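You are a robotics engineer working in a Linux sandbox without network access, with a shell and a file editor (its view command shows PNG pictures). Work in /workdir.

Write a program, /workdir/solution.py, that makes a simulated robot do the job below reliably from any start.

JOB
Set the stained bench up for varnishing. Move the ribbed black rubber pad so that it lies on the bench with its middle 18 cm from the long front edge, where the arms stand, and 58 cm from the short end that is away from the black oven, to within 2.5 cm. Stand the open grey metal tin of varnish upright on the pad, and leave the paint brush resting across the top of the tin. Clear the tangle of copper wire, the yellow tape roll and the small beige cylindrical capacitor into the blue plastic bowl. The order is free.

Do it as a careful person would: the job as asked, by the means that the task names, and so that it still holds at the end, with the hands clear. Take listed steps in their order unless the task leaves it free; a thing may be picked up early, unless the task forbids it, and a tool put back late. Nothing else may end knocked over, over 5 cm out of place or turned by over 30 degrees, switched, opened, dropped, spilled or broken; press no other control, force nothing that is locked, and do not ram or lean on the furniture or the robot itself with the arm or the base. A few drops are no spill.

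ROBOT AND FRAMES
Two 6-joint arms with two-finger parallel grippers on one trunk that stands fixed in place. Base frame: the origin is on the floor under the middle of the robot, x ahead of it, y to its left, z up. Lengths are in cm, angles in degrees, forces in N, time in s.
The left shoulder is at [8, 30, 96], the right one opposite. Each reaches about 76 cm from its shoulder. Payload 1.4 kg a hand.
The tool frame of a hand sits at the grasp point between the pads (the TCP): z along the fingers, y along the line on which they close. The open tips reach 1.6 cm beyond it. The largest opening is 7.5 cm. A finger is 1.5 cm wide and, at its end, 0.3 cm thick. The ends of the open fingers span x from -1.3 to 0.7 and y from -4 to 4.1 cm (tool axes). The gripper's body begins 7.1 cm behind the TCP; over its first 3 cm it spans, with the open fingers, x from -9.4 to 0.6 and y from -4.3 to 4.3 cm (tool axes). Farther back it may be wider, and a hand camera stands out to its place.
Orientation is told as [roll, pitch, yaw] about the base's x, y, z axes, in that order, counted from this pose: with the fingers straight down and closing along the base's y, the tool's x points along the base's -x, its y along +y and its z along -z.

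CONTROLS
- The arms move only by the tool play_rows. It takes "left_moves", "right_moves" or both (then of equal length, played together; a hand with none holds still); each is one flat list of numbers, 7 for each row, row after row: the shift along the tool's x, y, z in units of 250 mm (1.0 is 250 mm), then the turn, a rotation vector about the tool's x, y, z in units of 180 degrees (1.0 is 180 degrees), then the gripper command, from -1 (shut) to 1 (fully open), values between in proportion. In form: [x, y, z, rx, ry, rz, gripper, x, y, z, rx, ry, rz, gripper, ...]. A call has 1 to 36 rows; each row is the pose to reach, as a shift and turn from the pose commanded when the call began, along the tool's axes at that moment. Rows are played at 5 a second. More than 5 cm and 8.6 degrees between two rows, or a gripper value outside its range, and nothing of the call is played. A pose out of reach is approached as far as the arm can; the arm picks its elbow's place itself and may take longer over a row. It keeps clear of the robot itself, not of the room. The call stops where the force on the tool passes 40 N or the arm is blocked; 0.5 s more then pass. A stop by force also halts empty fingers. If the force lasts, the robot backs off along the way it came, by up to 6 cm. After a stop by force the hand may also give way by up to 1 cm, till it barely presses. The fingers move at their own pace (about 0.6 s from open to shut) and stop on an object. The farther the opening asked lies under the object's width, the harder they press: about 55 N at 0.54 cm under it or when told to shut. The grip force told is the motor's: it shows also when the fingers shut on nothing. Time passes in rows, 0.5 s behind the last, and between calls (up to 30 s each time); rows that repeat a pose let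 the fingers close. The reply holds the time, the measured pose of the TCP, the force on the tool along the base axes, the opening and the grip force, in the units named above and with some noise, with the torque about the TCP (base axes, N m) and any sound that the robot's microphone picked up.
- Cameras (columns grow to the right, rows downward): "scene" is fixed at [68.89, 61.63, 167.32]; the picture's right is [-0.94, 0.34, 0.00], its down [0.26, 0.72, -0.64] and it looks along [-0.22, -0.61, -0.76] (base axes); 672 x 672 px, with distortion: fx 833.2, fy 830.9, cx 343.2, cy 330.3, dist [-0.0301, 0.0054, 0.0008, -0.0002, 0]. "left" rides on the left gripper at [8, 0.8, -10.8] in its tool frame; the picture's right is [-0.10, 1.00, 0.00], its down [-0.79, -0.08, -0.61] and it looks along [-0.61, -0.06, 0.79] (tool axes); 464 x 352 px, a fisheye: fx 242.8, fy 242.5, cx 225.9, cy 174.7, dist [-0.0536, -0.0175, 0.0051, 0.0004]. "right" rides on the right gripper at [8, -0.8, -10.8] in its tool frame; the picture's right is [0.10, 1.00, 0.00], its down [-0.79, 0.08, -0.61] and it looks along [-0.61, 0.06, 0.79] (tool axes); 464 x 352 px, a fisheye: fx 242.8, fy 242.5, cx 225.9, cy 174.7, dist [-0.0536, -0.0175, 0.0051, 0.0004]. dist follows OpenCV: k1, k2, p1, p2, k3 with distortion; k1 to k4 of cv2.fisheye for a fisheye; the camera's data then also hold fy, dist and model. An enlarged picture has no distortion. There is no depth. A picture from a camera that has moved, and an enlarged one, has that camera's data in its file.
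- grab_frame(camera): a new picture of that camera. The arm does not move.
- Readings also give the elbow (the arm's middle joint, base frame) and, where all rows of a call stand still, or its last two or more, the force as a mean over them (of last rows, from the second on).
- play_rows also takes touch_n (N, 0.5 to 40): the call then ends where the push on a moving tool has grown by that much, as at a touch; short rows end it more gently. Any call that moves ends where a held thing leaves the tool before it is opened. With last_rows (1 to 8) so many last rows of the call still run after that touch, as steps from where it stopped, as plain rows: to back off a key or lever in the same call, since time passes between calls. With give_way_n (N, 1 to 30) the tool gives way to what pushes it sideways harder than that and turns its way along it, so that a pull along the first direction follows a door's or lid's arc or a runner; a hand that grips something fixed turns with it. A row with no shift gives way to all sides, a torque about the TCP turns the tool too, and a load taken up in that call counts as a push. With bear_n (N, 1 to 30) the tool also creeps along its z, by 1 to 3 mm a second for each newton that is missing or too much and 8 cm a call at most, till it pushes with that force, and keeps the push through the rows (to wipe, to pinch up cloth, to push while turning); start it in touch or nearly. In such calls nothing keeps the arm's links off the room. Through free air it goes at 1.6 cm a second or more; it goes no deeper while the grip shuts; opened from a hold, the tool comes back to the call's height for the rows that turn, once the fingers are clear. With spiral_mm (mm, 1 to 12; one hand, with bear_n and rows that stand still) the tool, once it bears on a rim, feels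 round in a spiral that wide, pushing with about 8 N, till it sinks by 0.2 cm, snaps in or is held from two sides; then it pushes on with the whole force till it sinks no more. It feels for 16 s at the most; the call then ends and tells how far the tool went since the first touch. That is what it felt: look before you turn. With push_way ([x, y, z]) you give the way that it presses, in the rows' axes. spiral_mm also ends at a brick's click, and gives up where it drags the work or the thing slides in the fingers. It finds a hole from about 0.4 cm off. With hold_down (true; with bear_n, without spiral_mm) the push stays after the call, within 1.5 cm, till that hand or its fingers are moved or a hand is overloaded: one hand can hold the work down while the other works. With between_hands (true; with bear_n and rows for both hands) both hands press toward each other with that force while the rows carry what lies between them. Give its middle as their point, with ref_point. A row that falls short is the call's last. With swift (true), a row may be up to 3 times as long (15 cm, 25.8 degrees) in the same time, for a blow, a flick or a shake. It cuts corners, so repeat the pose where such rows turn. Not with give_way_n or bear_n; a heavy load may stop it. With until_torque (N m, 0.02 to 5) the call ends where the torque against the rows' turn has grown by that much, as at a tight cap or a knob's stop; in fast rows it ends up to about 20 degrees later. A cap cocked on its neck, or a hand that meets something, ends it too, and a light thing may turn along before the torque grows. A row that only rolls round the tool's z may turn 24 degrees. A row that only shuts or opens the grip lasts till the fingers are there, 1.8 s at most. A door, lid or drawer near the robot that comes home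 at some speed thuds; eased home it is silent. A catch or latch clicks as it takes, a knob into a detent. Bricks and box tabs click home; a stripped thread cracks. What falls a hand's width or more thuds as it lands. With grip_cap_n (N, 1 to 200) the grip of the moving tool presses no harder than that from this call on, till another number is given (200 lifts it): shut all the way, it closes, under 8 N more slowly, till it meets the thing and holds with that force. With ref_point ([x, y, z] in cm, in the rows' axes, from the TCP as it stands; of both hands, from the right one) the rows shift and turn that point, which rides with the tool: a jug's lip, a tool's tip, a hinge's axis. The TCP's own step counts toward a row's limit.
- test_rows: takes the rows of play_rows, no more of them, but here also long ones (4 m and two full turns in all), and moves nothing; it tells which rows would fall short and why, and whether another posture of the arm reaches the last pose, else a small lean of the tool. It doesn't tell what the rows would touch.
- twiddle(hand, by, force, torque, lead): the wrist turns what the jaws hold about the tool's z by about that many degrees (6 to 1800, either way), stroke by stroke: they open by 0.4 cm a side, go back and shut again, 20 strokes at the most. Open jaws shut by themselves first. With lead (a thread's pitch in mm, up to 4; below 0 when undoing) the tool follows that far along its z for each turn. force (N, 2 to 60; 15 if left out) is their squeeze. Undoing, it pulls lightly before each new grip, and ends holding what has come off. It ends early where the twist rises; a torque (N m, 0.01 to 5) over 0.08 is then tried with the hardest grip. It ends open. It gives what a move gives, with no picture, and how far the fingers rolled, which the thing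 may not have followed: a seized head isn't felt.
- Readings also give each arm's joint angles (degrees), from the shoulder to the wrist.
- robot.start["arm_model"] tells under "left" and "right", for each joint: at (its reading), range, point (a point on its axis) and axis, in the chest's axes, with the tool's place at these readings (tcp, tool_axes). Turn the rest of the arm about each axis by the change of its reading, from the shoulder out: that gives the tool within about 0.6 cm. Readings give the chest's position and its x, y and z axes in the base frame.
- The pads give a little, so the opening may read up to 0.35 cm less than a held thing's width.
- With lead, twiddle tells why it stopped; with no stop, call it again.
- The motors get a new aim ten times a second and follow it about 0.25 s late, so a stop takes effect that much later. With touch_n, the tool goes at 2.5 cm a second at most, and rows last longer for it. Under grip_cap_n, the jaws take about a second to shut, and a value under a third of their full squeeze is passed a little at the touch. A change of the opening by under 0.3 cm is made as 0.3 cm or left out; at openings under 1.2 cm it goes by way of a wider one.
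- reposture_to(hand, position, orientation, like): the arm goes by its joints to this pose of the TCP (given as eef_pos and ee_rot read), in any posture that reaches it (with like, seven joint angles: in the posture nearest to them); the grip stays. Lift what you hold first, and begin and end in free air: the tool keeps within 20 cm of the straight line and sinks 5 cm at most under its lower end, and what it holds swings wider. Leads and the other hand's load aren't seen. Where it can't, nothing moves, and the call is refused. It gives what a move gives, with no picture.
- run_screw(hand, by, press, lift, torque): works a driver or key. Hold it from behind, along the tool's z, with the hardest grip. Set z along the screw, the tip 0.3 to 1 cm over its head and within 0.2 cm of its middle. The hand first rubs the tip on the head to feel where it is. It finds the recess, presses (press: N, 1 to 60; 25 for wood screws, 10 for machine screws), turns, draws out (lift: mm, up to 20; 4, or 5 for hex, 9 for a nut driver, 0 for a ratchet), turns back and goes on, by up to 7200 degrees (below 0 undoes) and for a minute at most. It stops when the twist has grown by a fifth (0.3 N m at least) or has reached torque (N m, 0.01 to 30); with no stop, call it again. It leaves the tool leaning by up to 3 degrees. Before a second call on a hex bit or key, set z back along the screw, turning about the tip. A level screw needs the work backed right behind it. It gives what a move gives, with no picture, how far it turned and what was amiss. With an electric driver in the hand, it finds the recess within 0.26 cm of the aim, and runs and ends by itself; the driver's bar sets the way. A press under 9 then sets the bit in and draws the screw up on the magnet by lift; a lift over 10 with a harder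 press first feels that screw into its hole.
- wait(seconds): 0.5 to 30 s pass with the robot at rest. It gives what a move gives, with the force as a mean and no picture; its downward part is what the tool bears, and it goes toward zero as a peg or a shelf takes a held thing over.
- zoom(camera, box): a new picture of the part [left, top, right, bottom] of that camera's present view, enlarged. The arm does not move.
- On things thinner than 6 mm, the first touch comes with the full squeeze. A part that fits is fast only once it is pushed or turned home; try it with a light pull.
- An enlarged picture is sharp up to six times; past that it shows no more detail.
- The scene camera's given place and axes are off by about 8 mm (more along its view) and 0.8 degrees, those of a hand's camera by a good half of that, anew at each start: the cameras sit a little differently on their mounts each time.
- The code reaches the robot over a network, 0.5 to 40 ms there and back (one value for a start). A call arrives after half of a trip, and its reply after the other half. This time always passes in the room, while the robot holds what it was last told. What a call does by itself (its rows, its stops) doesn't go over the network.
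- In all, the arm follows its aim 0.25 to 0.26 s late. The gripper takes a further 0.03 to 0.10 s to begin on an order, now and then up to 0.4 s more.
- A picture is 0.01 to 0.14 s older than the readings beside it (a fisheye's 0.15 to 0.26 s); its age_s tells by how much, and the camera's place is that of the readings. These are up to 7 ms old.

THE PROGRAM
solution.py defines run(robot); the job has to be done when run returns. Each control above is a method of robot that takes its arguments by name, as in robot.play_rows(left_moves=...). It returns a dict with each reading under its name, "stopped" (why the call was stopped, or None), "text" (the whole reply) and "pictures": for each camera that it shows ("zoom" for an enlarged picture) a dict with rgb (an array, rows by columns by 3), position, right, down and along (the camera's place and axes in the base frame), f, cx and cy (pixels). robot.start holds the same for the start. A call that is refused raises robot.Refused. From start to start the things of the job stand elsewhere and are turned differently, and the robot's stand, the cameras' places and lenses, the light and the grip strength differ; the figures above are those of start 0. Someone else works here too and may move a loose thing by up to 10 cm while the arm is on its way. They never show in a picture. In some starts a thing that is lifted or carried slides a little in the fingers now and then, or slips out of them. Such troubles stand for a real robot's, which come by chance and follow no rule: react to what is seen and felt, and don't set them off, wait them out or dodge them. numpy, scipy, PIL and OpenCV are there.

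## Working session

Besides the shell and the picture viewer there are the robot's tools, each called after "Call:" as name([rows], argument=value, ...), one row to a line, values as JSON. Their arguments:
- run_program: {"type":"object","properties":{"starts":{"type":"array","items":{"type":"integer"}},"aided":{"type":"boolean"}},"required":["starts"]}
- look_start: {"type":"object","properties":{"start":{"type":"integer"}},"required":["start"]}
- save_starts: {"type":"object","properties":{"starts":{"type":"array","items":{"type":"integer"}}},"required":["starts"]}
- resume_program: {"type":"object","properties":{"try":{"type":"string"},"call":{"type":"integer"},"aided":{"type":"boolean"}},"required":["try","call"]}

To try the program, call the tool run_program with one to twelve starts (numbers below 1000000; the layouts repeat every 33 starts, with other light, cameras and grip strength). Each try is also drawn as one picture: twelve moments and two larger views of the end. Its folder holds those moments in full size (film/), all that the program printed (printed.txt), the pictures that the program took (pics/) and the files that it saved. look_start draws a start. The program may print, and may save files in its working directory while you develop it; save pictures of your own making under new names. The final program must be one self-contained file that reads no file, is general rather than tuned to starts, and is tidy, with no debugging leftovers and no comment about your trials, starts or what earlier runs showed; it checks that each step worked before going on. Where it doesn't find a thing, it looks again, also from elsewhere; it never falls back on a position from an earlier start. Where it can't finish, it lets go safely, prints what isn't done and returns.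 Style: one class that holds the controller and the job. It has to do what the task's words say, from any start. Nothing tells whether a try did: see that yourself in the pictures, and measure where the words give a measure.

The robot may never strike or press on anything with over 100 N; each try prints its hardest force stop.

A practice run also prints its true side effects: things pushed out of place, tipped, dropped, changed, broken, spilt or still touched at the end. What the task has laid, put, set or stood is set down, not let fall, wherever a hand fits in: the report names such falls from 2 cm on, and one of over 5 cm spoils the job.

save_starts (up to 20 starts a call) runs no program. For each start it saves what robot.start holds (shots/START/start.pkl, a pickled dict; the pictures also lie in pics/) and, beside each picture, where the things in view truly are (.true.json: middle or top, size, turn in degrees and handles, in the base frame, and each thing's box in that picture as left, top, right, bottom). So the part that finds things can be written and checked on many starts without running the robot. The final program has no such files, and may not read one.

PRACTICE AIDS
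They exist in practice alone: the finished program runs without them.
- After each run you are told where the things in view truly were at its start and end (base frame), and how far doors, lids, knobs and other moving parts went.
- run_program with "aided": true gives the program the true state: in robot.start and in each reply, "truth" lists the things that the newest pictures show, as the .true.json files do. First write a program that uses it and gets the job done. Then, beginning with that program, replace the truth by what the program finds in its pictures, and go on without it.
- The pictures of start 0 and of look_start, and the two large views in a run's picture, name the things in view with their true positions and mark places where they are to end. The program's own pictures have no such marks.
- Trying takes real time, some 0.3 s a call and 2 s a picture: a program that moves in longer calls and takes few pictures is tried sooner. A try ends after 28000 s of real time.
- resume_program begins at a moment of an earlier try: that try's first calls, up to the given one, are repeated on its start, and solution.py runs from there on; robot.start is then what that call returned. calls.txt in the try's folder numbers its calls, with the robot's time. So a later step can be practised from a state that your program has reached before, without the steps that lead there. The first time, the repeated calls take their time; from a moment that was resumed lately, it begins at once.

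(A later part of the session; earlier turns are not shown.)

```bash
cd /workdir && cat build.sh && wc -l src/*.py dev/*.py && cat src/a_head.py
```

```text
#!/bin/bash
# usage: build.sh [dev tail]
cd /workdir
cat src/a_head.py src/b_job.py src/c_work.py > dev/sol.py
cp dev/sol.py solution.py
if [ -n "$1" ]; then cat dev/$1.py >> solution.py; fi
   597 src/a_head.py
   497 src/b_job.py
   367 src/c_work.py
    63 dev/core.py
    57 dev/dbg.py
    40 dev/kin.py
    12 dev/mont.py
    38 dev/rec.py
    58 dev/rep.py
  1461 dev/sol.py
    21 dev/t1.py
    15 dev/t10.py
    26 dev/t11.py
     9 dev/t12.py
    46 dev/t13.py
     8 dev/t2.py
    14 dev/t3.py
    15 dev/t4.py
    27 dev/t5.py
    25 dev/t6.py
    22 dev/t7.py
    12 dev/t8.py
    14 dev/t9.py
    16 dev/tab.py
    15 dev/tr.py
    96 dev/vis.py
  3571 total
"""Sets the stained bench up for varnishing.

The scene camera's picture of the bench top serves as a map. Every hand picture is matched to that map, which tells
where the hand truly is. Things are found by fitting their outlines to the pictures. Grips, places and routes are
chosen from many candidates by reach and clearance. Lengths are in cm, angles in radians, poses are 4 x 4 matrices.
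"""
import itertools

import cv2
import numpy as np
from scipy.optimize import least_squares
from scipy.spatial.transform import Rotation

TOP = 90.0  # height of the bench top
GOAL_DEPTH, GOAL_ALONG, GOAL_TOLERANCE = 18.0, 58.0, 2.5
BENCH_DEPTH = 65.0
OVEN_DEPTH, OVEN_HEIGHT = 10.0, 55.0  # the space kept clear for the oven begins this far behind the front edge
SCRAP = ("tape", "wad", "capacitor")
HOVER, NEAR = 7.0, 3.5  # how far back from a grip the hand stops to look
HEAP = {"tape": 2.4, "wad": 1.7, "capacitor": 3.4}  # how high each piece lies in the bowl
DRAW_PRESS = 2.0  # how far below the pad's top the soft arm is sent to press on it
PACE = {"tin": 1.2, "pad": 2.0, "brush": 2.0}  # cm a row
SIDES = {"left": 1, "right": -1}
DEG = np.pi / 180


# ---------------------------------------------------------------------------------------------------------- geometry

def shift(x, y=None, z=None):
    """Translations, from vectors or from their three components."""
    p = np.asarray(x, float) if y is None else np.stack(np.broadcast_arrays(x, y, z), -1)
    T = np.broadcast_to(np.eye(4), p.shape[:-1] + (4, 4)).copy()
    T[..., :3, 3] = p
    return T


def spin(axis, angle):
    """Rotations about the x (0), y (1) or z (2) axis."""
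    T = shift(np.zeros(np.shape(angle) + (3,)))
    i, j = (axis + 1) % 3, (axis + 2) % 3
    T[..., i, i] = T[..., j, j] = np.cos(angle)
    T[..., j, i], T[..., i, j] = np.sin(angle), -np.sin(angle)
    return T


def nudge(T, step):
    """T shifted by step[:3] and turned about its own origin by the rotation vector step[3:], in outer axes."""
    step = np.asarray(step, float)
    turn = Rotation.from_rotvec(step[..., 3:].reshape(-1, 3)).as_matrix().reshape(step.shape[:-1] + (3, 3))
    out = shift(T[..., :3, 3] + step[..., :3])
    out[..., :3, :3] = turn @ T[..., :3, :3]
    return out


def between(A, B):
    """The step that nudges A to B."""
    turn = B[..., :3, :3] @ np.swapaxes(A[..., :3, :3], -1, -2)
    vector = Rotation.from_matrix(turn.reshape(-1, 3, 3)).as_rotvec().reshape(turn.shape[:-1])
    return np.concatenate([B[..., :3, 3] - A[..., :3, 3], vector], -1)


def apply(T, points):
    return points @ np.swapaxes(T[..., :3, :3], -1, -2) + T[..., None, :3, 3]


def norm(v):
    return np.sqrt(np.einsum("...i,...i", v, v))


def unit(v):
    return v / (norm(v)[..., None] + 1e-9)


def grid(*axes):
    """All combinations of the given values, one per row."""
    return np.stack(np.meshgrid(*axes, indexing="ij"), -1).reshape(-1, len(axes)).astype(float)


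def around(point, radius):
    """Points on the bench top and a hand's width above it, round a point."""
    return np.r_[point[:2], TOP] + grid([-radius, 0, radius], [-radius, 0, radius], [0, 9])


def along(corners, spacing):
    """Evenly spread points on a polyline, and its direction at each."""
    corners = np.asarray(corners, float)
    steps = np.diff(corners, axis=0)
    length = np.r_[0, np.cumsum(norm(steps))]
    count = max(1, round(length[-1] / spacing))
    at = (np.arange(count) + 0.5) * length[-1] / count
    i = np.searchsorted(length, at) - 1
    return corners[i] + unit(steps)[i] * (at - length[i])[:, None], unit(steps)[i]


def box_distance(points, middle, half):
    out = np.abs(points - np.float32(middle)) - np.float32(half)
    return norm(np.maximum(out, 0)) + np.minimum(out.max(-1), 0)


def heading(T):
    return np.arctan2(T[1, 0], T[0, 0])


def tilt(T):
    return np.arccos(np.clip(T[..., 2, 2], -1, 1))


inverse = np.linalg.inv
UP = np.array([0.0, 0.0, 1.0])
CUBE = grid(*[[-1, 0, 1]] * 3)


# ----------------------------------------------------------------------------------------------------------- the arms

UPPER_ARM, FOREARM, WRIST, ELBOW_ZERO = 26.4, 25.23, 7.36, 13.76 * DEG
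WRIST_TO_TCP = np.array([4.44, 0, 16.67])
JOINT_LOW = np.array([-145, -88, 2, -88, -88, -118]) * DEG
JOINT_HIGH = np.array([145, 118, 175, 88, 88, 118]) * DEG
FOLDED = np.array([-30, 105, 75]) * DEG  # shoulder, elbow and wrist with the hand high and drawn in
OPEN = 7.5
TRIM_LIMIT = np.repeat([2.5, 6 * DEG], 3)
LINK_RADIUS = 5.0
LINK_POINTS = np.array([(0, 1, 0, 0), (0, 0.75, 0.25, 0), (0, 0.5, 0.5, 0), (0, 0.25, 0.75, 0), (0, 0, 1, 0), (0, 0, 0, 1)])


def arm_base(side):
    return np.array([6.0, 30.0 * SIDES[side], 96.0])


def forward(side, q):
    """The tool's pose at the joint angles q, and the places of shoulder, elbow and both wrist joints."""
    swing, shoulder, elbow, pitch, yaw, roll = np.moveaxis(q, -1, 0)
    lean = np.stack([0 * swing, shoulder, shoulder + elbow - ELBOW_ZERO, shoulder + elbow + pitch], -1)
    links = np.array([0, UPPER_ARM, FOREARM, WRIST])
    out, up = 2 + np.cumsum(links * np.sin(lean), -1), np.cumsum(links * np.cos(lean), -1)
    places = arm_base(side) + np.stack([out * np.cos(swing)[..., None], out * np.sin(swing)[..., None], up], -1)
    turn = spin(2, swing) @ spin(1, lean[..., 3]) @ spin(0, yaw) @ spin(2, roll)
    return shift(places[..., 3, :]) @ turn @ shift(WRIST_TO_TCP), places


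def solve(side, T):
    """The joint angles for a tool pose, and roughly how many cm the arm has to spare there."""
    wrist = T[..., :3, 3] - T[..., :3, :3] @ WRIST_TO_TCP - arm_base(side)
    swing = np.arctan2(wrist[..., 1], wrist[..., 0])
    M = spin(2, -swing) @ T
    lean = (np.arctan2(M[..., 0, 2], M[..., 2, 2]) + np.pi / 4) % (2 * np.pi) - np.pi / 4
    out, up = norm(wrist[..., :2]) - 2 - WRIST * np.sin(lean), wrist[..., 2] - WRIST * np.cos(lean)
    bend = np.arccos(np.clip((out ** 2 + up ** 2 - UPPER_ARM ** 2 - FOREARM ** 2) / (2 * UPPER_ARM * FOREARM), -1, 1))
    shoulder = np.arctan2(out, up) - np.arctan2(FOREARM * np.sin(bend), UPPER_ARM + FOREARM * np.cos(bend))
    q = np.stack([swing, shoulder, bend + ELBOW_ZERO, lean - shoulder - bend - ELBOW_ZERO,
                  -np.arcsin(np.clip(M[..., 1, 2], -1, 1)), np.arctan2(M[..., 1, 0], M[..., 1, 1])], -1)
    joint_room = np.minimum(q - JOINT_LOW, JOINT_HIGH - q).min(-1) / DEG * 0.3
    return q, np.minimum(joint_room, UPPER_ARM + FOREARM - np.hypot(out, up))


def pointing(turn, lean, roll=0.0):
    """Fingers down, leaning away from the camera about their closing line, which slopes by roll."""
    return spin(2, turn) @ spin(0, roll) @ spin(1, np.pi - np.asarray(lean))


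def backed(poses, distance, steep=1):
    """Tool poses drawn back by that distance, between along the fingers and (the more, the steeper) straight up."""
    return shift(distance * unit(steep * UP - poses[..., :3, 2])) @ poses


def hand_parts(opening):
    """Points on both fingers, on the gripper's body and on the camera with its stalk, in tool axes."""
    tip = [(0.6, 0, 1.6), (-0.5, 0, 1.6), (0.6, 0.3, 1.6), (-0.5, 0.3, 1.6)]
    edges = [[(0.6, 0, 1.6), (0.7, 0, -6.5)],
             [(0.6, 0.3, 1.6), (0.7, 0.7, -0.6), (0.7, 2.4, -5.2), (0.7, 2.4, -7)],
             [(-0.5, 0, 1.6), (-2.3, 0, -0.6), (-5.6, 0, -3.8), (-9.4, 0, -5.2)],
             [(-0.5, 0.3, 1.6), (-2.3, 0.7, -0.6), (-4, 2.4, -5.2), (-9.4, 1.6, -5.4)]]
    finger = np.vstack([tip] + [along(edge, 1.2)[0] for edge in edges]) + [0, opening / 2, 0]
    plate = along([(0.7, 4.5, -7), (0.7, -4.5, -7), (-9.7, -4.5, -7), (-9.7, 4.5, -7), (0.7, 4.5, -7)], 1.4)[0]
    body = np.vstack([plate, grid([-9.7, 0.7], [-4.5, 4.5], [-7, -8.5]), grid([-8, -1.4], [-2.4, 2.4], [-12, -17])])
    stalk = along([(-1, 0, -12.2), (8, 0, -11.8)], 1.5)[0]
    lens = [(x, y, z) for x, z in ((7.2, -11.4), (8.9, -10.2), (10.3, -11.8), (8.6, -13.1)) for y in (-2, 0, 2)]
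    return finger, finger * [1, -1, 1], body, np.vstack([stalk + [0.4, 0, 0.4], lens])


# --------------------------------------------------------------------------------------------------------- the things

# Colours as ranges of (log brightness, log red/green, log green/blue), relative to the bench's wood.
PAINTS = {
    "wood": ((-0.27, -0.03, -0.04), (0.4, 0.035, 0.03)),
    "blue": ((-2.2, -1.2, -1.0), (-0.4, -0.12, -0.27)),
    "yellow": ((-1.2, -0.08, 0.3), (0.2, 0.05, 1.5)),
    "black": ((-3.0, -0.12, -0.22), (-0.75, 0.01, 0.0)),
    "bristle": ((-3.0, -0.08, -0.18), (-0.6, 0.08, 0.02)),
    "steel": ((-1.0, -0.12, -0.25), (0.6, 0.02, -0.06)),
    "handle": ((-0.7, 0.03, 0.0), (0.15, 0.15, 0.16)),
    "finger": ((-3.0, -0.25, -0.40), (-0.3, 0.0, 0.0)),
    "tin": ((-1.7, -0.07, -0.15), (0.2, 0.06, 0.10)),
    "beige": ((-0.8, -0.06, -0.03), (0.15, 0.0, 0.08)),
    "copper": ((-1.6, 0.12, 0.0), (0.1, 0.8, 0.5)),
}
PAINT_INDEX = {name: i for i, name in enumerate(PAINTS)}
PAINT_LOW, PAINT_HIGH = np.float32(list(PAINTS.values())).transpose(1, 0, 2)
PAINT_SLACK = np.float32([0.25, 0.05, 0.07])
OUTLINE, CREASE, FACE = 0, 1, 2


def marks(points, tangents, normals, other_normals, paint, kind=OUTLINE):
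    """Samples of a model: on an edge between two faces with the given normals, or (FACE) inside its outline."""
    columns = np.broadcast_arrays(points, tangents, normals, other_normals)
    return np.hstack([*columns, np.tile([PAINT_INDEX[paint], kind], (len(points), 1))])


def lathe(profile, facets, paint):
    """Marks of a round body whose side runs through the (radius, height) pairs, from the bottom up."""
    profile = np.array([(0, profile[0][1])] + profile + [(0, profile[-1][1])], float)
    normals = unit(np.diff(profile, axis=0))[:, ::-1] * [1, -1]
    angles, half = np.arange(facets) * 2 * np.pi / facets, np.pi / facets

    def ring(pair, extra=0.0):
        return np.c_[pair[0] * np.cos(angles + extra), pair[0] * np.sin(angles + extra), np.full(facets, pair[1])]

    last = len(profile) - 2
    rows = [marks(ring(profile[i]), ring((1, 0), np.pi / 2), ring(normals[i - 1]), ring(normals[i]), paint,
                  CREASE if i == last else OUTLINE) for i in range(1, last + 1)]
    for i in range(1, last):
        for point, way in zip(*along(profile[i:i + 2], 2 * half * profile[:, 0].max())):
            rows.append(marks(ring(point), ring(way), ring(normals[i], -half), ring(normals[i], half), paint))
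    return np.vstack(rows)


def slab(outline, low, high, paint, spacing=0.9):
    """Marks of a flat body along a part of its outline, which runs anticlockwise."""
    points, ways = along(np.c_[outline, np.zeros(len(outline))], spacing)
    out = np.cross(ways, UP)
    return np.vstack([marks(points + low * UP, ways, -UP, out, paint), marks(points + high * UP, ways, out, UP, paint)])


def faces(points, paint):
    return marks(points, UP, UP, UP, paint, FACE)


def both_sides(half):
    """An outline from its first half, by mirroring that in the x axis."""
    return half + [(x, -y) for x, y in reversed(half)]


def finger_marks():
    edge = [(-1.9, 3.75, -0.4), (-1.3, 3.75, 0.45), (-0.4, 3.75, 1.55), (0.55, 3.75, 1.58), (0.6, 3.95, 1.6),
            (0.6, 4.07, 1.4), (0.6, 4.43, -0.6), (0.6, 4.95, -2.0)]
    points, ways = along(edge, 0.15)
    out = unit(points - [0.3, 3.9, 0.2])
    return np.vstack([marks(points * m, ways * m, out * m, np.array([1.0, 0, 0]), "finger", CREASE)
                      for m in ([1, 1, 1], [1, -1, 1])])


def lying(rows, radius, length):
    """The marks of a round body, laid on its side along x."""
    T = shift(-length / 2, 0, radius) @ spin(1, np.pi / 2)
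    turned = (rows[:, 3:12].reshape(-1, 3) @ T[:3, :3].T).reshape(-1, 9)
    return np.hstack([apply(T, rows[:, :3]), turned, rows[:, 12:]])


BOWL_SIDE = [(4.1, 0.0), (5.7, 1.5), (6.45, 3.8), (7.4, 7.95)]
BOWL_INSIDE = [(0, 0.4), (3.8, 0.4), (5.3, 1.9), (6.2, 4.0), (7.15, 8.0)]
PAD_HEIGHT, TIN_HEIGHT, TIN_WALL, BRUSH_BALANCE = 1.4, 7.5, 4.35, 2.2
HANDLE = [(2.2, 2.45), (0, 2.0), (-2, 1.15), (-3, 1.0), (-6, 1.4), (-8, 1.55), (-9.5, 1.4), (-10.5, 0.95), (-11, 0.2)]
PAD_OUTLINE = [(-5.95, 0), (-5.95, -2.45), (-5.45, -2.95), (5.45, -2.95), (5.95, -2.45), (5.95, 0)]
TAPE_MARKS = lathe([(1.98, 0), (1.98, 1.75)], 20, "yellow")
CAPACITOR_MARKS = np.vstack([lathe([(1.4, 0), (1.4, 4.95)], 16, "beige"), faces(grid([0], [0], range(1, 5)), "beige")])

# Each shape stands on its own z = 0. Its marks are fitted to pictures; a fit counts from the score "sure" on. "turns"
# is the angle after which it looks the same. Its boxes, drums and shell are what the hand keeps clear of.
SHAPES = {
    "bowl": dict(marks=lathe(BOWL_SIDE, 36, "blue"), turns=0, step=1.2, sure=0.5, shell=np.add(BOWL_INSIDE, [0.1, -0.12])),
    "tin": dict(marks=lathe([(4.47, 0), (4.35, TIN_HEIGHT)], 32, "tin"), turns=0, step=0.7, sure=0.5,
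                shell=[(TIN_WALL, 0), (TIN_WALL, TIN_HEIGHT - 0.15)], drums=[(TIN_WALL, 4.0)]),
    "pad": dict(marks=np.vstack([slab(both_sides(PAD_OUTLINE), 0.4, 0.9, "black"), faces(grid([-4, -2, 0, 2, 4], [-1.5, 1.5], [1]), "black")]),
                turns=180, step=1.0, sure=0.55, boxes=[((0, 0, 0.7), (6, 3, 0.7))]),
    "brush": dict(marks=np.vstack([slab(both_sides(HANDLE), 0.55, 1.1, "handle", 1.3),
                                   slab([(2.2, -2.5), (5.8, -2.5)], 0.4, 1.3, "steel"),
                                   slab([(5.8, 2.5), (2.2, 2.5)], 0.4, 1.3, "steel"),
                                   slab([(5.8, -2.55), (11, -2.55), (11, 2.55), (5.8, 2.55)], 0.3, 1.3, "bristle"),
                                   marks(grid([5.8], range(-2, 3), [1.6]), (0, 1, 0), (-1, 0, 0), UP, "bristle", CREASE),
                                   marks(grid([2.2], range(-2, 3), [1.6]), (0, 1, 0), (-1, 0, 0), UP, "steel", CREASE),
                                   faces(grid([-8, -6, -4, -2, 0], [0], [1]), "handle")]),
                  turns=360, step=1.0, sure=0.48,
                  boxes=[((-6.3, 0, 0.85), (4.7, 1.55, 0.85)), ((4.7, 0, 0.85), (6.3, 2.55, 0.85))]),
    "tape": dict(marks=TAPE_MARKS, turns=0, step=0.5, sure=0.5, drums=[(2.0, 1.8)]),
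    "tape on edge": dict(marks=lying(TAPE_MARKS, 2.0, 1.8), turns=180, step=0.5, sure=0.55,
                         boxes=[((0, 0, 2), (0.9, 2, 2))]),
    "capacitor": dict(marks=CAPACITOR_MARKS, turns=0, step=0.4, sure=0.45, drums=[(1.4, 5.5)]),
< truncated lines 322-358 >
...       turn, lean, wall = grid(turns, np.arange(0, 72, 3) * DEG, [-1, 1]).T
        deep = np.interp(lean, [30 * DEG, 70 * DEG], [2.2, 1.5])
        middle = shift(0, wall * TIN_WALL, 0) @ shift(0.3 * deep * np.tan(lean), 0, 0)
        T = spin(2, turn) @ middle @ pointing(0, lean) @ shift(-0.1, 0, -1.1)
        return with_tips_at(T, 0.3, TIN_HEIGHT - deep), 3.6 + 0 * lean, 0.3 + 0 * lean, 0 * lean
    both = np.array([0, np.pi])
    # Each spot: place along x, ways to turn the hand, slopes of its closing line, width, height of the tips, cost.
    spots = {
        "pad": [(x, both, [0], 6.0, 0.25, 0.04 * x * x) for x in (-4.5, -3, -1.5, 0, 1.5, 3, 4.5)],
        "brush": [(x, both, [-12, -6, 0, 6, 12], width, 0.45, cost)
                  for x, width, cost in ((3.4, 5.0, 0), (-3.5, 2.1, 0.8), (-5.5, 2.7, 1.0), (-8, 3.1, 1.6))],
        "tape": [(0, turns, [-8, 0, 8], 4.0, 0.25, 0)],
        "tape on edge": [(0, both + np.pi / 2, [-10, 0, 10], 1.8, 1.5, 0)],
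        "capacitor": [(0, turns, [-10, 0, 10], 2.8, 2.4, 0)],
        "capacitor lying": [(0, both, [-20, -10, 0, 10, 20], 2.8, 0.4, 0)],
        "wad": [(0, turns, [-6, 0, 6], 2.6, 0.1, 0)],
    }[shape]
    found = []
    for x, ways, slopes, width, tips, cost in spots:
        turn, lean, roll = grid(ways, leans, np.array(slopes) * DEG).T
        opening = min(OPEN, width + 2.8)
        T = shift(x, 0, 0) @ pointing(turn, lean, roll) @ shift(-0.1, 0, -1.1)
        found.append((with_tips_at(T, opening, tips), opening + 0 * lean, width + 0 * lean, cost + 8 * np.abs(roll)))
    return tuple(np.concatenate(column) for column in zip(*found))


def with_tips_at(T, opening, height):
    tips = grid([-0.5, 0.6], [-opening / 2, opening / 2], [1.6])
    return shift(0, 0, height - apply(T, tips)[..., 2].min(-1)) @ T


# ----------------------------------------------------------------------------------------------------------- pictures

def make_view(picture):
    """A picture with its lens and its camera's pose."""
    pose = shift(picture["position"])
    axes = np.array([picture["right"], picture["down"], picture["along"]], float).T
    pose[:3, :3] = Rotation.from_matrix(axes).as_matrix()
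    return dict(colours=tones(np.asarray(picture["rgb"])), pose=pose, model=picture.get("model"),
                dist=picture.get("dist"), f=np.array([picture["f"], picture.get("fy", picture["f"])]),
                c=np.array([picture["cx"], picture["cy"]]), cache={})


def lens_matrix(view):
    return np.array([[view["f"][0], 0, view["c"][0]], [0, view["f"][1], view["c"][1]], [0, 0, 1]])


def pieced_together(plain, parts, corner, zoom, size):
    """One enlarged view of a plain picture, from the given corner on, made sharp by enlarged parts of it."""
    view = dict(plain, model=None, dist=None, f=plain["f"] * zoom, c=(plain["c"] - corner) * zoom)
    maps = cv2.initUndistortRectifyMap(lens_matrix(plain), plain["dist"], None, lens_matrix(view), (size, size),
                                       cv2.CV_32FC1)
    colours = view["colours"] = cv2.remap(plain["colours"], *maps, cv2.INTER_LINEAR, borderMode=cv2.BORDER_REPLICATE)
    for part in parts:
        warp = (lens_matrix(view) @ inverse(lens_matrix(part)))[:2]
        inside = cv2.warpAffine(np.ones_like(part["colours"][..., 0]), warp, (size, size)) > 0.999
        piece = cv2.warpAffine(part["colours"], warp, (size, size))[inside]
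        colours[inside] = piece - np.median((piece - colours[inside])[::11], axis=0)
    return view


def lens(view, points):
    """The pixels of points that are given in the camera's axes."""
    k, flat = view["dist"], points[..., :2]
    if view["model"] == "fisheye":
        radius = norm(flat) + 1e-9
        angle = np.minimum(np.arctan2(radius, points[..., 2]), 1.35)
        flat = flat * (angle * np.polyval([*k[::-1], 1], angle ** 2) / radius)[..., None]
    else:
        flat = flat / np.maximum(points[..., 2:], 0.5)
        if view["model"] == "radial":
            square = np.minimum(norm(flat) ** 2, 1.5)[..., None]
            skew = np.array([k[3], k[2]])
            flat = flat * (np.polyval([k[4], k[1], k[0], 1], square) + 2 * (flat @ skew)[..., None]) + skew * square
    return flat * view["f"] + view["c"]


def project(view, points):
    return lens(view, (points - view["pose"][:3, 3]) @ view["pose"][:3, :3])


def rays(view, pixels):
    """The directions of pixels in the camera's axes."""
    undistort = cv2.fisheye.undistortPoints if view["model"] == "fisheye" else cv2.undistortPoints
    flat = undistort(np.reshape(pixels, (-1, 1, 2)).astype(float), lens_matrix(view), view["dist"])[:, 0]
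    return unit(np.c_[flat, np.ones(len(flat))]).reshape(np.shape(pixels)[:-1] + (3,))


def on_bench(pose, directions):
    """Where directions from a camera meet the plane of the bench top."""
    directions = directions @ pose[:3, :3].T
    return pose[:3, 3] + directions * ((TOP - pose[2, 3]) / np.minimum(directions[..., 2:], -1e-3))


def pixel_grid(height, width):
    return np.stack(np.meshgrid(np.arange(width), np.arange(height)), -1).astype(np.float32)


def sample(image, pixels, mode=cv2.INTER_LINEAR):
    """The image's values at any array of pixels; zero outside it."""
    flat = np.float32(pixels).reshape(-1, 2)
    count = len(flat)
    flat = np.concatenate([flat, np.zeros((2048 - count % 2048, 2), np.float32)]).reshape(-1, 2048, 2)
    values = cv2.remap(image, flat, None, mode).reshape((-1,) + image.shape[2:])
    return values[:count].reshape(pixels.shape[:-1] + image.shape[2:])


def blur(image, sigma):
    return cv2.GaussianBlur(image, (0, 0), sigma)


def band_pass(image, valid, fine, coarse):
    valid = valid.astype(np.float32)
    low, high = (blur(image * valid, s) / (blur(valid, s) + 1e-4) for s in (coarse, fine))
    return (high - low) * valid


def cover(view, points, distance, margin):
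    """Notes that the view ends at that distance within margin cm of the hull of the points."""
    local = apply(inverse(view["pose"]), points)
    local = local[local[:, 2] > 0.2 * norm(local)]
    if len(local):
        pixels = lens(view, local[:, None] + margin * unit(CUBE[1::3])).reshape(-1, 2)
        hull = cv2.convexHull(np.clip(pixels, -9999, 9999).astype(np.int32))
        inside = cv2.fillConvexPoly(np.zeros(view["free"].shape, np.uint8), hull, 1) > 0
        view["free"][inside] = np.minimum(view["free"][inside], distance)


def patch_matches(expected, image, valid, reach, half=11):
    """Distinct spots of the expected picture, and where within reach pixels the image shows each of them."""
    usable = cv2.erode(np.pad(valid[half:-half, half:-half], half).astype(np.uint8), np.ones((half + 4,) * 2))
    corners = cv2.goodFeaturesToTrack(expected, 220, 0.002, 10, mask=usable, blockSize=7)
    padded, window = np.pad(image, reach + half), 2 * (reach + half) + 1
    spots, found = [], []
    for x, y in [] if corners is None else corners[:, 0].astype(int):
        patch = expected[y - half:y + half + 1, x - half:x + half + 1]
        rating = cv2.matchTemplate(padded[y:y + window, x:x + window], patch, cv2.TM_CCOEFF_NORMED)
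        _, best, _, (i, j) = cv2.minMaxLoc(rating)
        if best > 0.6 and 0 < i < 2 * reach and 0 < j < 2 * reach:
            before, after = np.array([[rating[j, i - 1], rating[j - 1, i]], [rating[j, i + 1], rating[j + 1, i]]])
            spots.append((x, y))
            found.append((before - after) / (2 * (before + after - 2 * best) - 1e-9) + (x + i - reach, y + j - reach))
    return np.array(spots, int).reshape(-1, 2), np.array(found).reshape(-1, 2)


def pattern(view):
    """The grey picture in which stains and grain show best."""
    return np.log(np.exp(view["colours"] @ np.float32([1, -0.13, -0.07])) + 0.08)


def tones(rgb):
    """Log brightness, log red/green and log green/blue of each pixel."""
    red, green, blue = cv2.split(np.log(rgb.astype(np.float32) + 8))
    return cv2.merge([(red + green + blue) / 3, red - green, green - blue])


def likeness(colours, paint):
    """How well colours suit a paint (given by its index), from 0 to 1."""
    excess = np.maximum(np.maximum(PAINT_LOW[paint] - colours, colours - PAINT_HIGH[paint]), 0) / PAINT_SLACK
    return np.exp(-np.einsum("...i,...i", excess, excess))


def tangle(view):
    """How much each spot looks like a tangle of copper wire: reddish, with thin light and dark lines."""
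    if "tangle" not in view["cache"]:
        light, kernel = view["colours"][..., 0], cv2.getStructuringElement(cv2.MORPH_ELLIPSE, (7, 7))
        bright, dark = (blur(cv2.morphologyEx(light, op, kernel), 3) for op in (cv2.MORPH_TOPHAT, cv2.MORPH_BLACKHAT))
        ridges = np.sqrt(np.maximum(bright * dark, 0))
        reddish = blur(likeness(view["colours"], PAINT_INDEX["copper"]), 2.5)
        view["cache"]["tangle"] = np.clip((ridges - 0.05) / 0.15, 0, 1.3) * np.clip(1.6 * reddish, 0, 1)
    return view["cache"]["tangle"]


def evidence(shape, poses, view, spread, stride=1):
    """For each pose of a shape: the share of its marks that a view confirms, and the share that it can see."""
    rows = SHAPES[shape]["marks"][::stride]
    points, tangents, normals, others = rows[:, :12].reshape(-1, 4, 3).transpose(1, 0, 2)
    paint, kind = rows[:, 12].astype(int), rows[:, 13]
    local = np.float32(inverse(view["pose"]) @ poses)
    eye = -np.einsum("nji,nj->ni", local[:, :3, :3], local[:, :3, 3])
    front, other = (eye @ n.T > np.sum(n * points, 1) for n in (normals, others))
    active = (front != other) | (front & (kind == CREASE)) | (kind == FACE)
    i, j = np.nonzero(active)
    sight = points[j] - eye[i]
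    distance = norm(sight)
    across = unit(np.cross(tangents[j], sight))
    across *= (np.sign(np.sum(across * normals[j], 1)) * (kind[j] != FACE)
               * np.maximum(spread, 1.2 * distance / np.float32(view["f"][0])))[:, None]
    sight, across = (np.einsum("nij,nj->ni", local[i, :3, :3], v) for v in (sight, across))
    inner, outer = lens(view, sight - across), lens(view, sight + across)
    seen = np.minimum(*(sample(view["free"], p, cv2.INTER_NEAREST) for p in (inner, outer))) > distance
    if shape == "wad":
        value = sample(tangle(view), inner) - sample(tangle(view), outer)
    else:
        inside, outside = sample(view["colours"], inner), sample(view["colours"], outer)
        contrast = norm((inside - outside) * np.float32([1, 2, 2]))
        value = likeness(inside, paint[j]) * np.where(kind[j] == FACE, 0.7, contrast / (contrast + 0.12))
    count = active.sum(1) + 1e-6
    return np.bincount(i, value * seen, len(poses)) / count, np.bincount(i, seen, len(poses)) / count


def score(shape, poses, views, spread, stride=1):
    """How well the views bear out each pose of a shape; sharp views count most, and a mostly hidden pose fails."""
    if len(poses) > 4000:
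        parts = np.array_split(poses, len(poses) // 2000)
        return np.concatenate([score(shape, part, views, spread, stride) for part in parts])
    spread = max(spread, 0.45) if shape == "wad" else spread
    confirmed = seen = best = 0
    for view in views:
        sharpness = view["f"][0] / norm(poses[:, :3, 3] - view["pose"][:3, 3])
        weight = np.minimum(1, sharpness / (20 if shape == "wad" else 12)) ** 2
        share, visible = evidence(shape, poses, view, spread, stride)
        confirmed, seen = confirmed + weight * share, seen + weight * visible
        best = np.maximum(best, weight * (visible > 0))
    return confirmed / np.maximum(seen, 0.6 * best + 0.05)


def refine(shape, pose, views, scatter, rng, pull=0.0, pivot=None):
    """The best pose near the given one, and its score. scatter tells how far each of the six freedoms may go; the
    shape turns about its origin, or about the pivot."""
    pivot = shift(pose[:3, 3] if pivot is None else pivot)
    rest = inverse(pivot) @ pose
    scatter = np.array(scatter, float)
    mean, cover = np.zeros(6), np.eye(6)
    reach = min(scatter[:3].max(), 1.5 * SHAPES[shape]["step"])
    for spread in np.maximum(reach * 0.75 ** np.arange(12), 0.1):
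        draws = np.vstack([mean, rng.multivariate_normal(mean, cover, 160)])
        rating = score(shape, nudge(pivot, draws * scatter) @ rest, views, spread) - pull * np.sum(draws ** 2, 1)
        best = draws[np.argsort(-rating)[:20]]
        cover = 0.7 * (best - mean).T @ (best - mean) / len(best) + 0.15 * cover + 1e-5 * np.eye(6)
        mean = best.mean(0)
    pose = nudge(pivot, mean * scatter) @ rest
    return pose, score(shape, pose[None], views, 0.14)[0]


def top_outline(view, cell=0.25):
    """A view in the plane of the bench top: its wooden points, its black points, and the border of the wood with the
    outward normal and whether that points away from the camera, so that no side face can show there."""
    plan = np.stack(np.meshgrid(np.arange(-20, 120, cell), np.arange(-90, 140, cell), [TOP]), -1)[:, :, 0]
    pixels = project(view, plan)
    colours = blur(sample(view["colours"], pixels), 0.8)
    seen = sample(view["free"], pixels, cv2.INTER_NEAREST) > 0
    seen &= view["pose"][2, 3] - TOP > 0.35 * norm(plan - view["pose"][:3, 3])
    wood = cv2.morphologyEx(np.uint8(seen & (likeness(colours, PAINT_INDEX["wood"]) > 0.5)), cv2.MORPH_OPEN,
                            np.ones((3, 3)))
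    contours = sorted(cv2.findContours(wood, cv2.RETR_EXTERNAL, cv2.CHAIN_APPROX_NONE)[0], key=cv2.contourArea)
    contours = [c for c in contours[-3 if "side" in view else -1:] if cv2.contourArea(c) * cell ** 2 > 100]
    wood = cv2.drawContours(0 * wood, contours, -1, 1, cv2.FILLED)
    normals = -unit(np.stack(np.gradient(blur(np.float32(wood), 3))[::-1], -1))
    border = (wood > cv2.erode(wood, np.ones((3, 3)))) & (cv2.erode(np.uint8(seen), np.ones((7, 7))) > 0)
    points, normals = plan[border, :2] + cell / 2 * normals[border], normals[border]
    dark = seen & (likeness(colours, PAINT_INDEX["black"]) > 0.5)
    behind = np.sum((points - view["pose"][:2, 3]) * normals, 1) > 2
    return plan[wood > 0, :2], plan[dark, :2], points, normals, behind


def straight_edge(points, normals, way, slack):
    """The longest straight line through edge points whose outward normal is within slack of the direction way."""
    best = np.zeros(len(points), bool)
    for angle in way + np.arange(-slack, slack + 1e-6, 0.5 * DEG):
        normal = np.array([np.cos(angle), np.sin(angle)])
        suits, offsets = normals @ normal > 0.9, points @ normal
        if suits.sum() > best.sum():
            counts, bounds = np.histogram(offsets[suits], np.arange(-200, 200, 0.3))
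            near = suits & (np.abs(offsets - bounds[np.argmax(np.convolve(counts, [1, 1, 1], "same"))] - 0.15) < 0.45)
            best = near if near.sum() > best.sum() else best
    return points[best]



def line_normal(points):
    """The normal of the line through the points, on the side of the base's x axis."""
    normal = np.linalg.svd(points - points.mean(0), full_matrices=False)[2][1]
    return normal * np.sign(normal[0])
```

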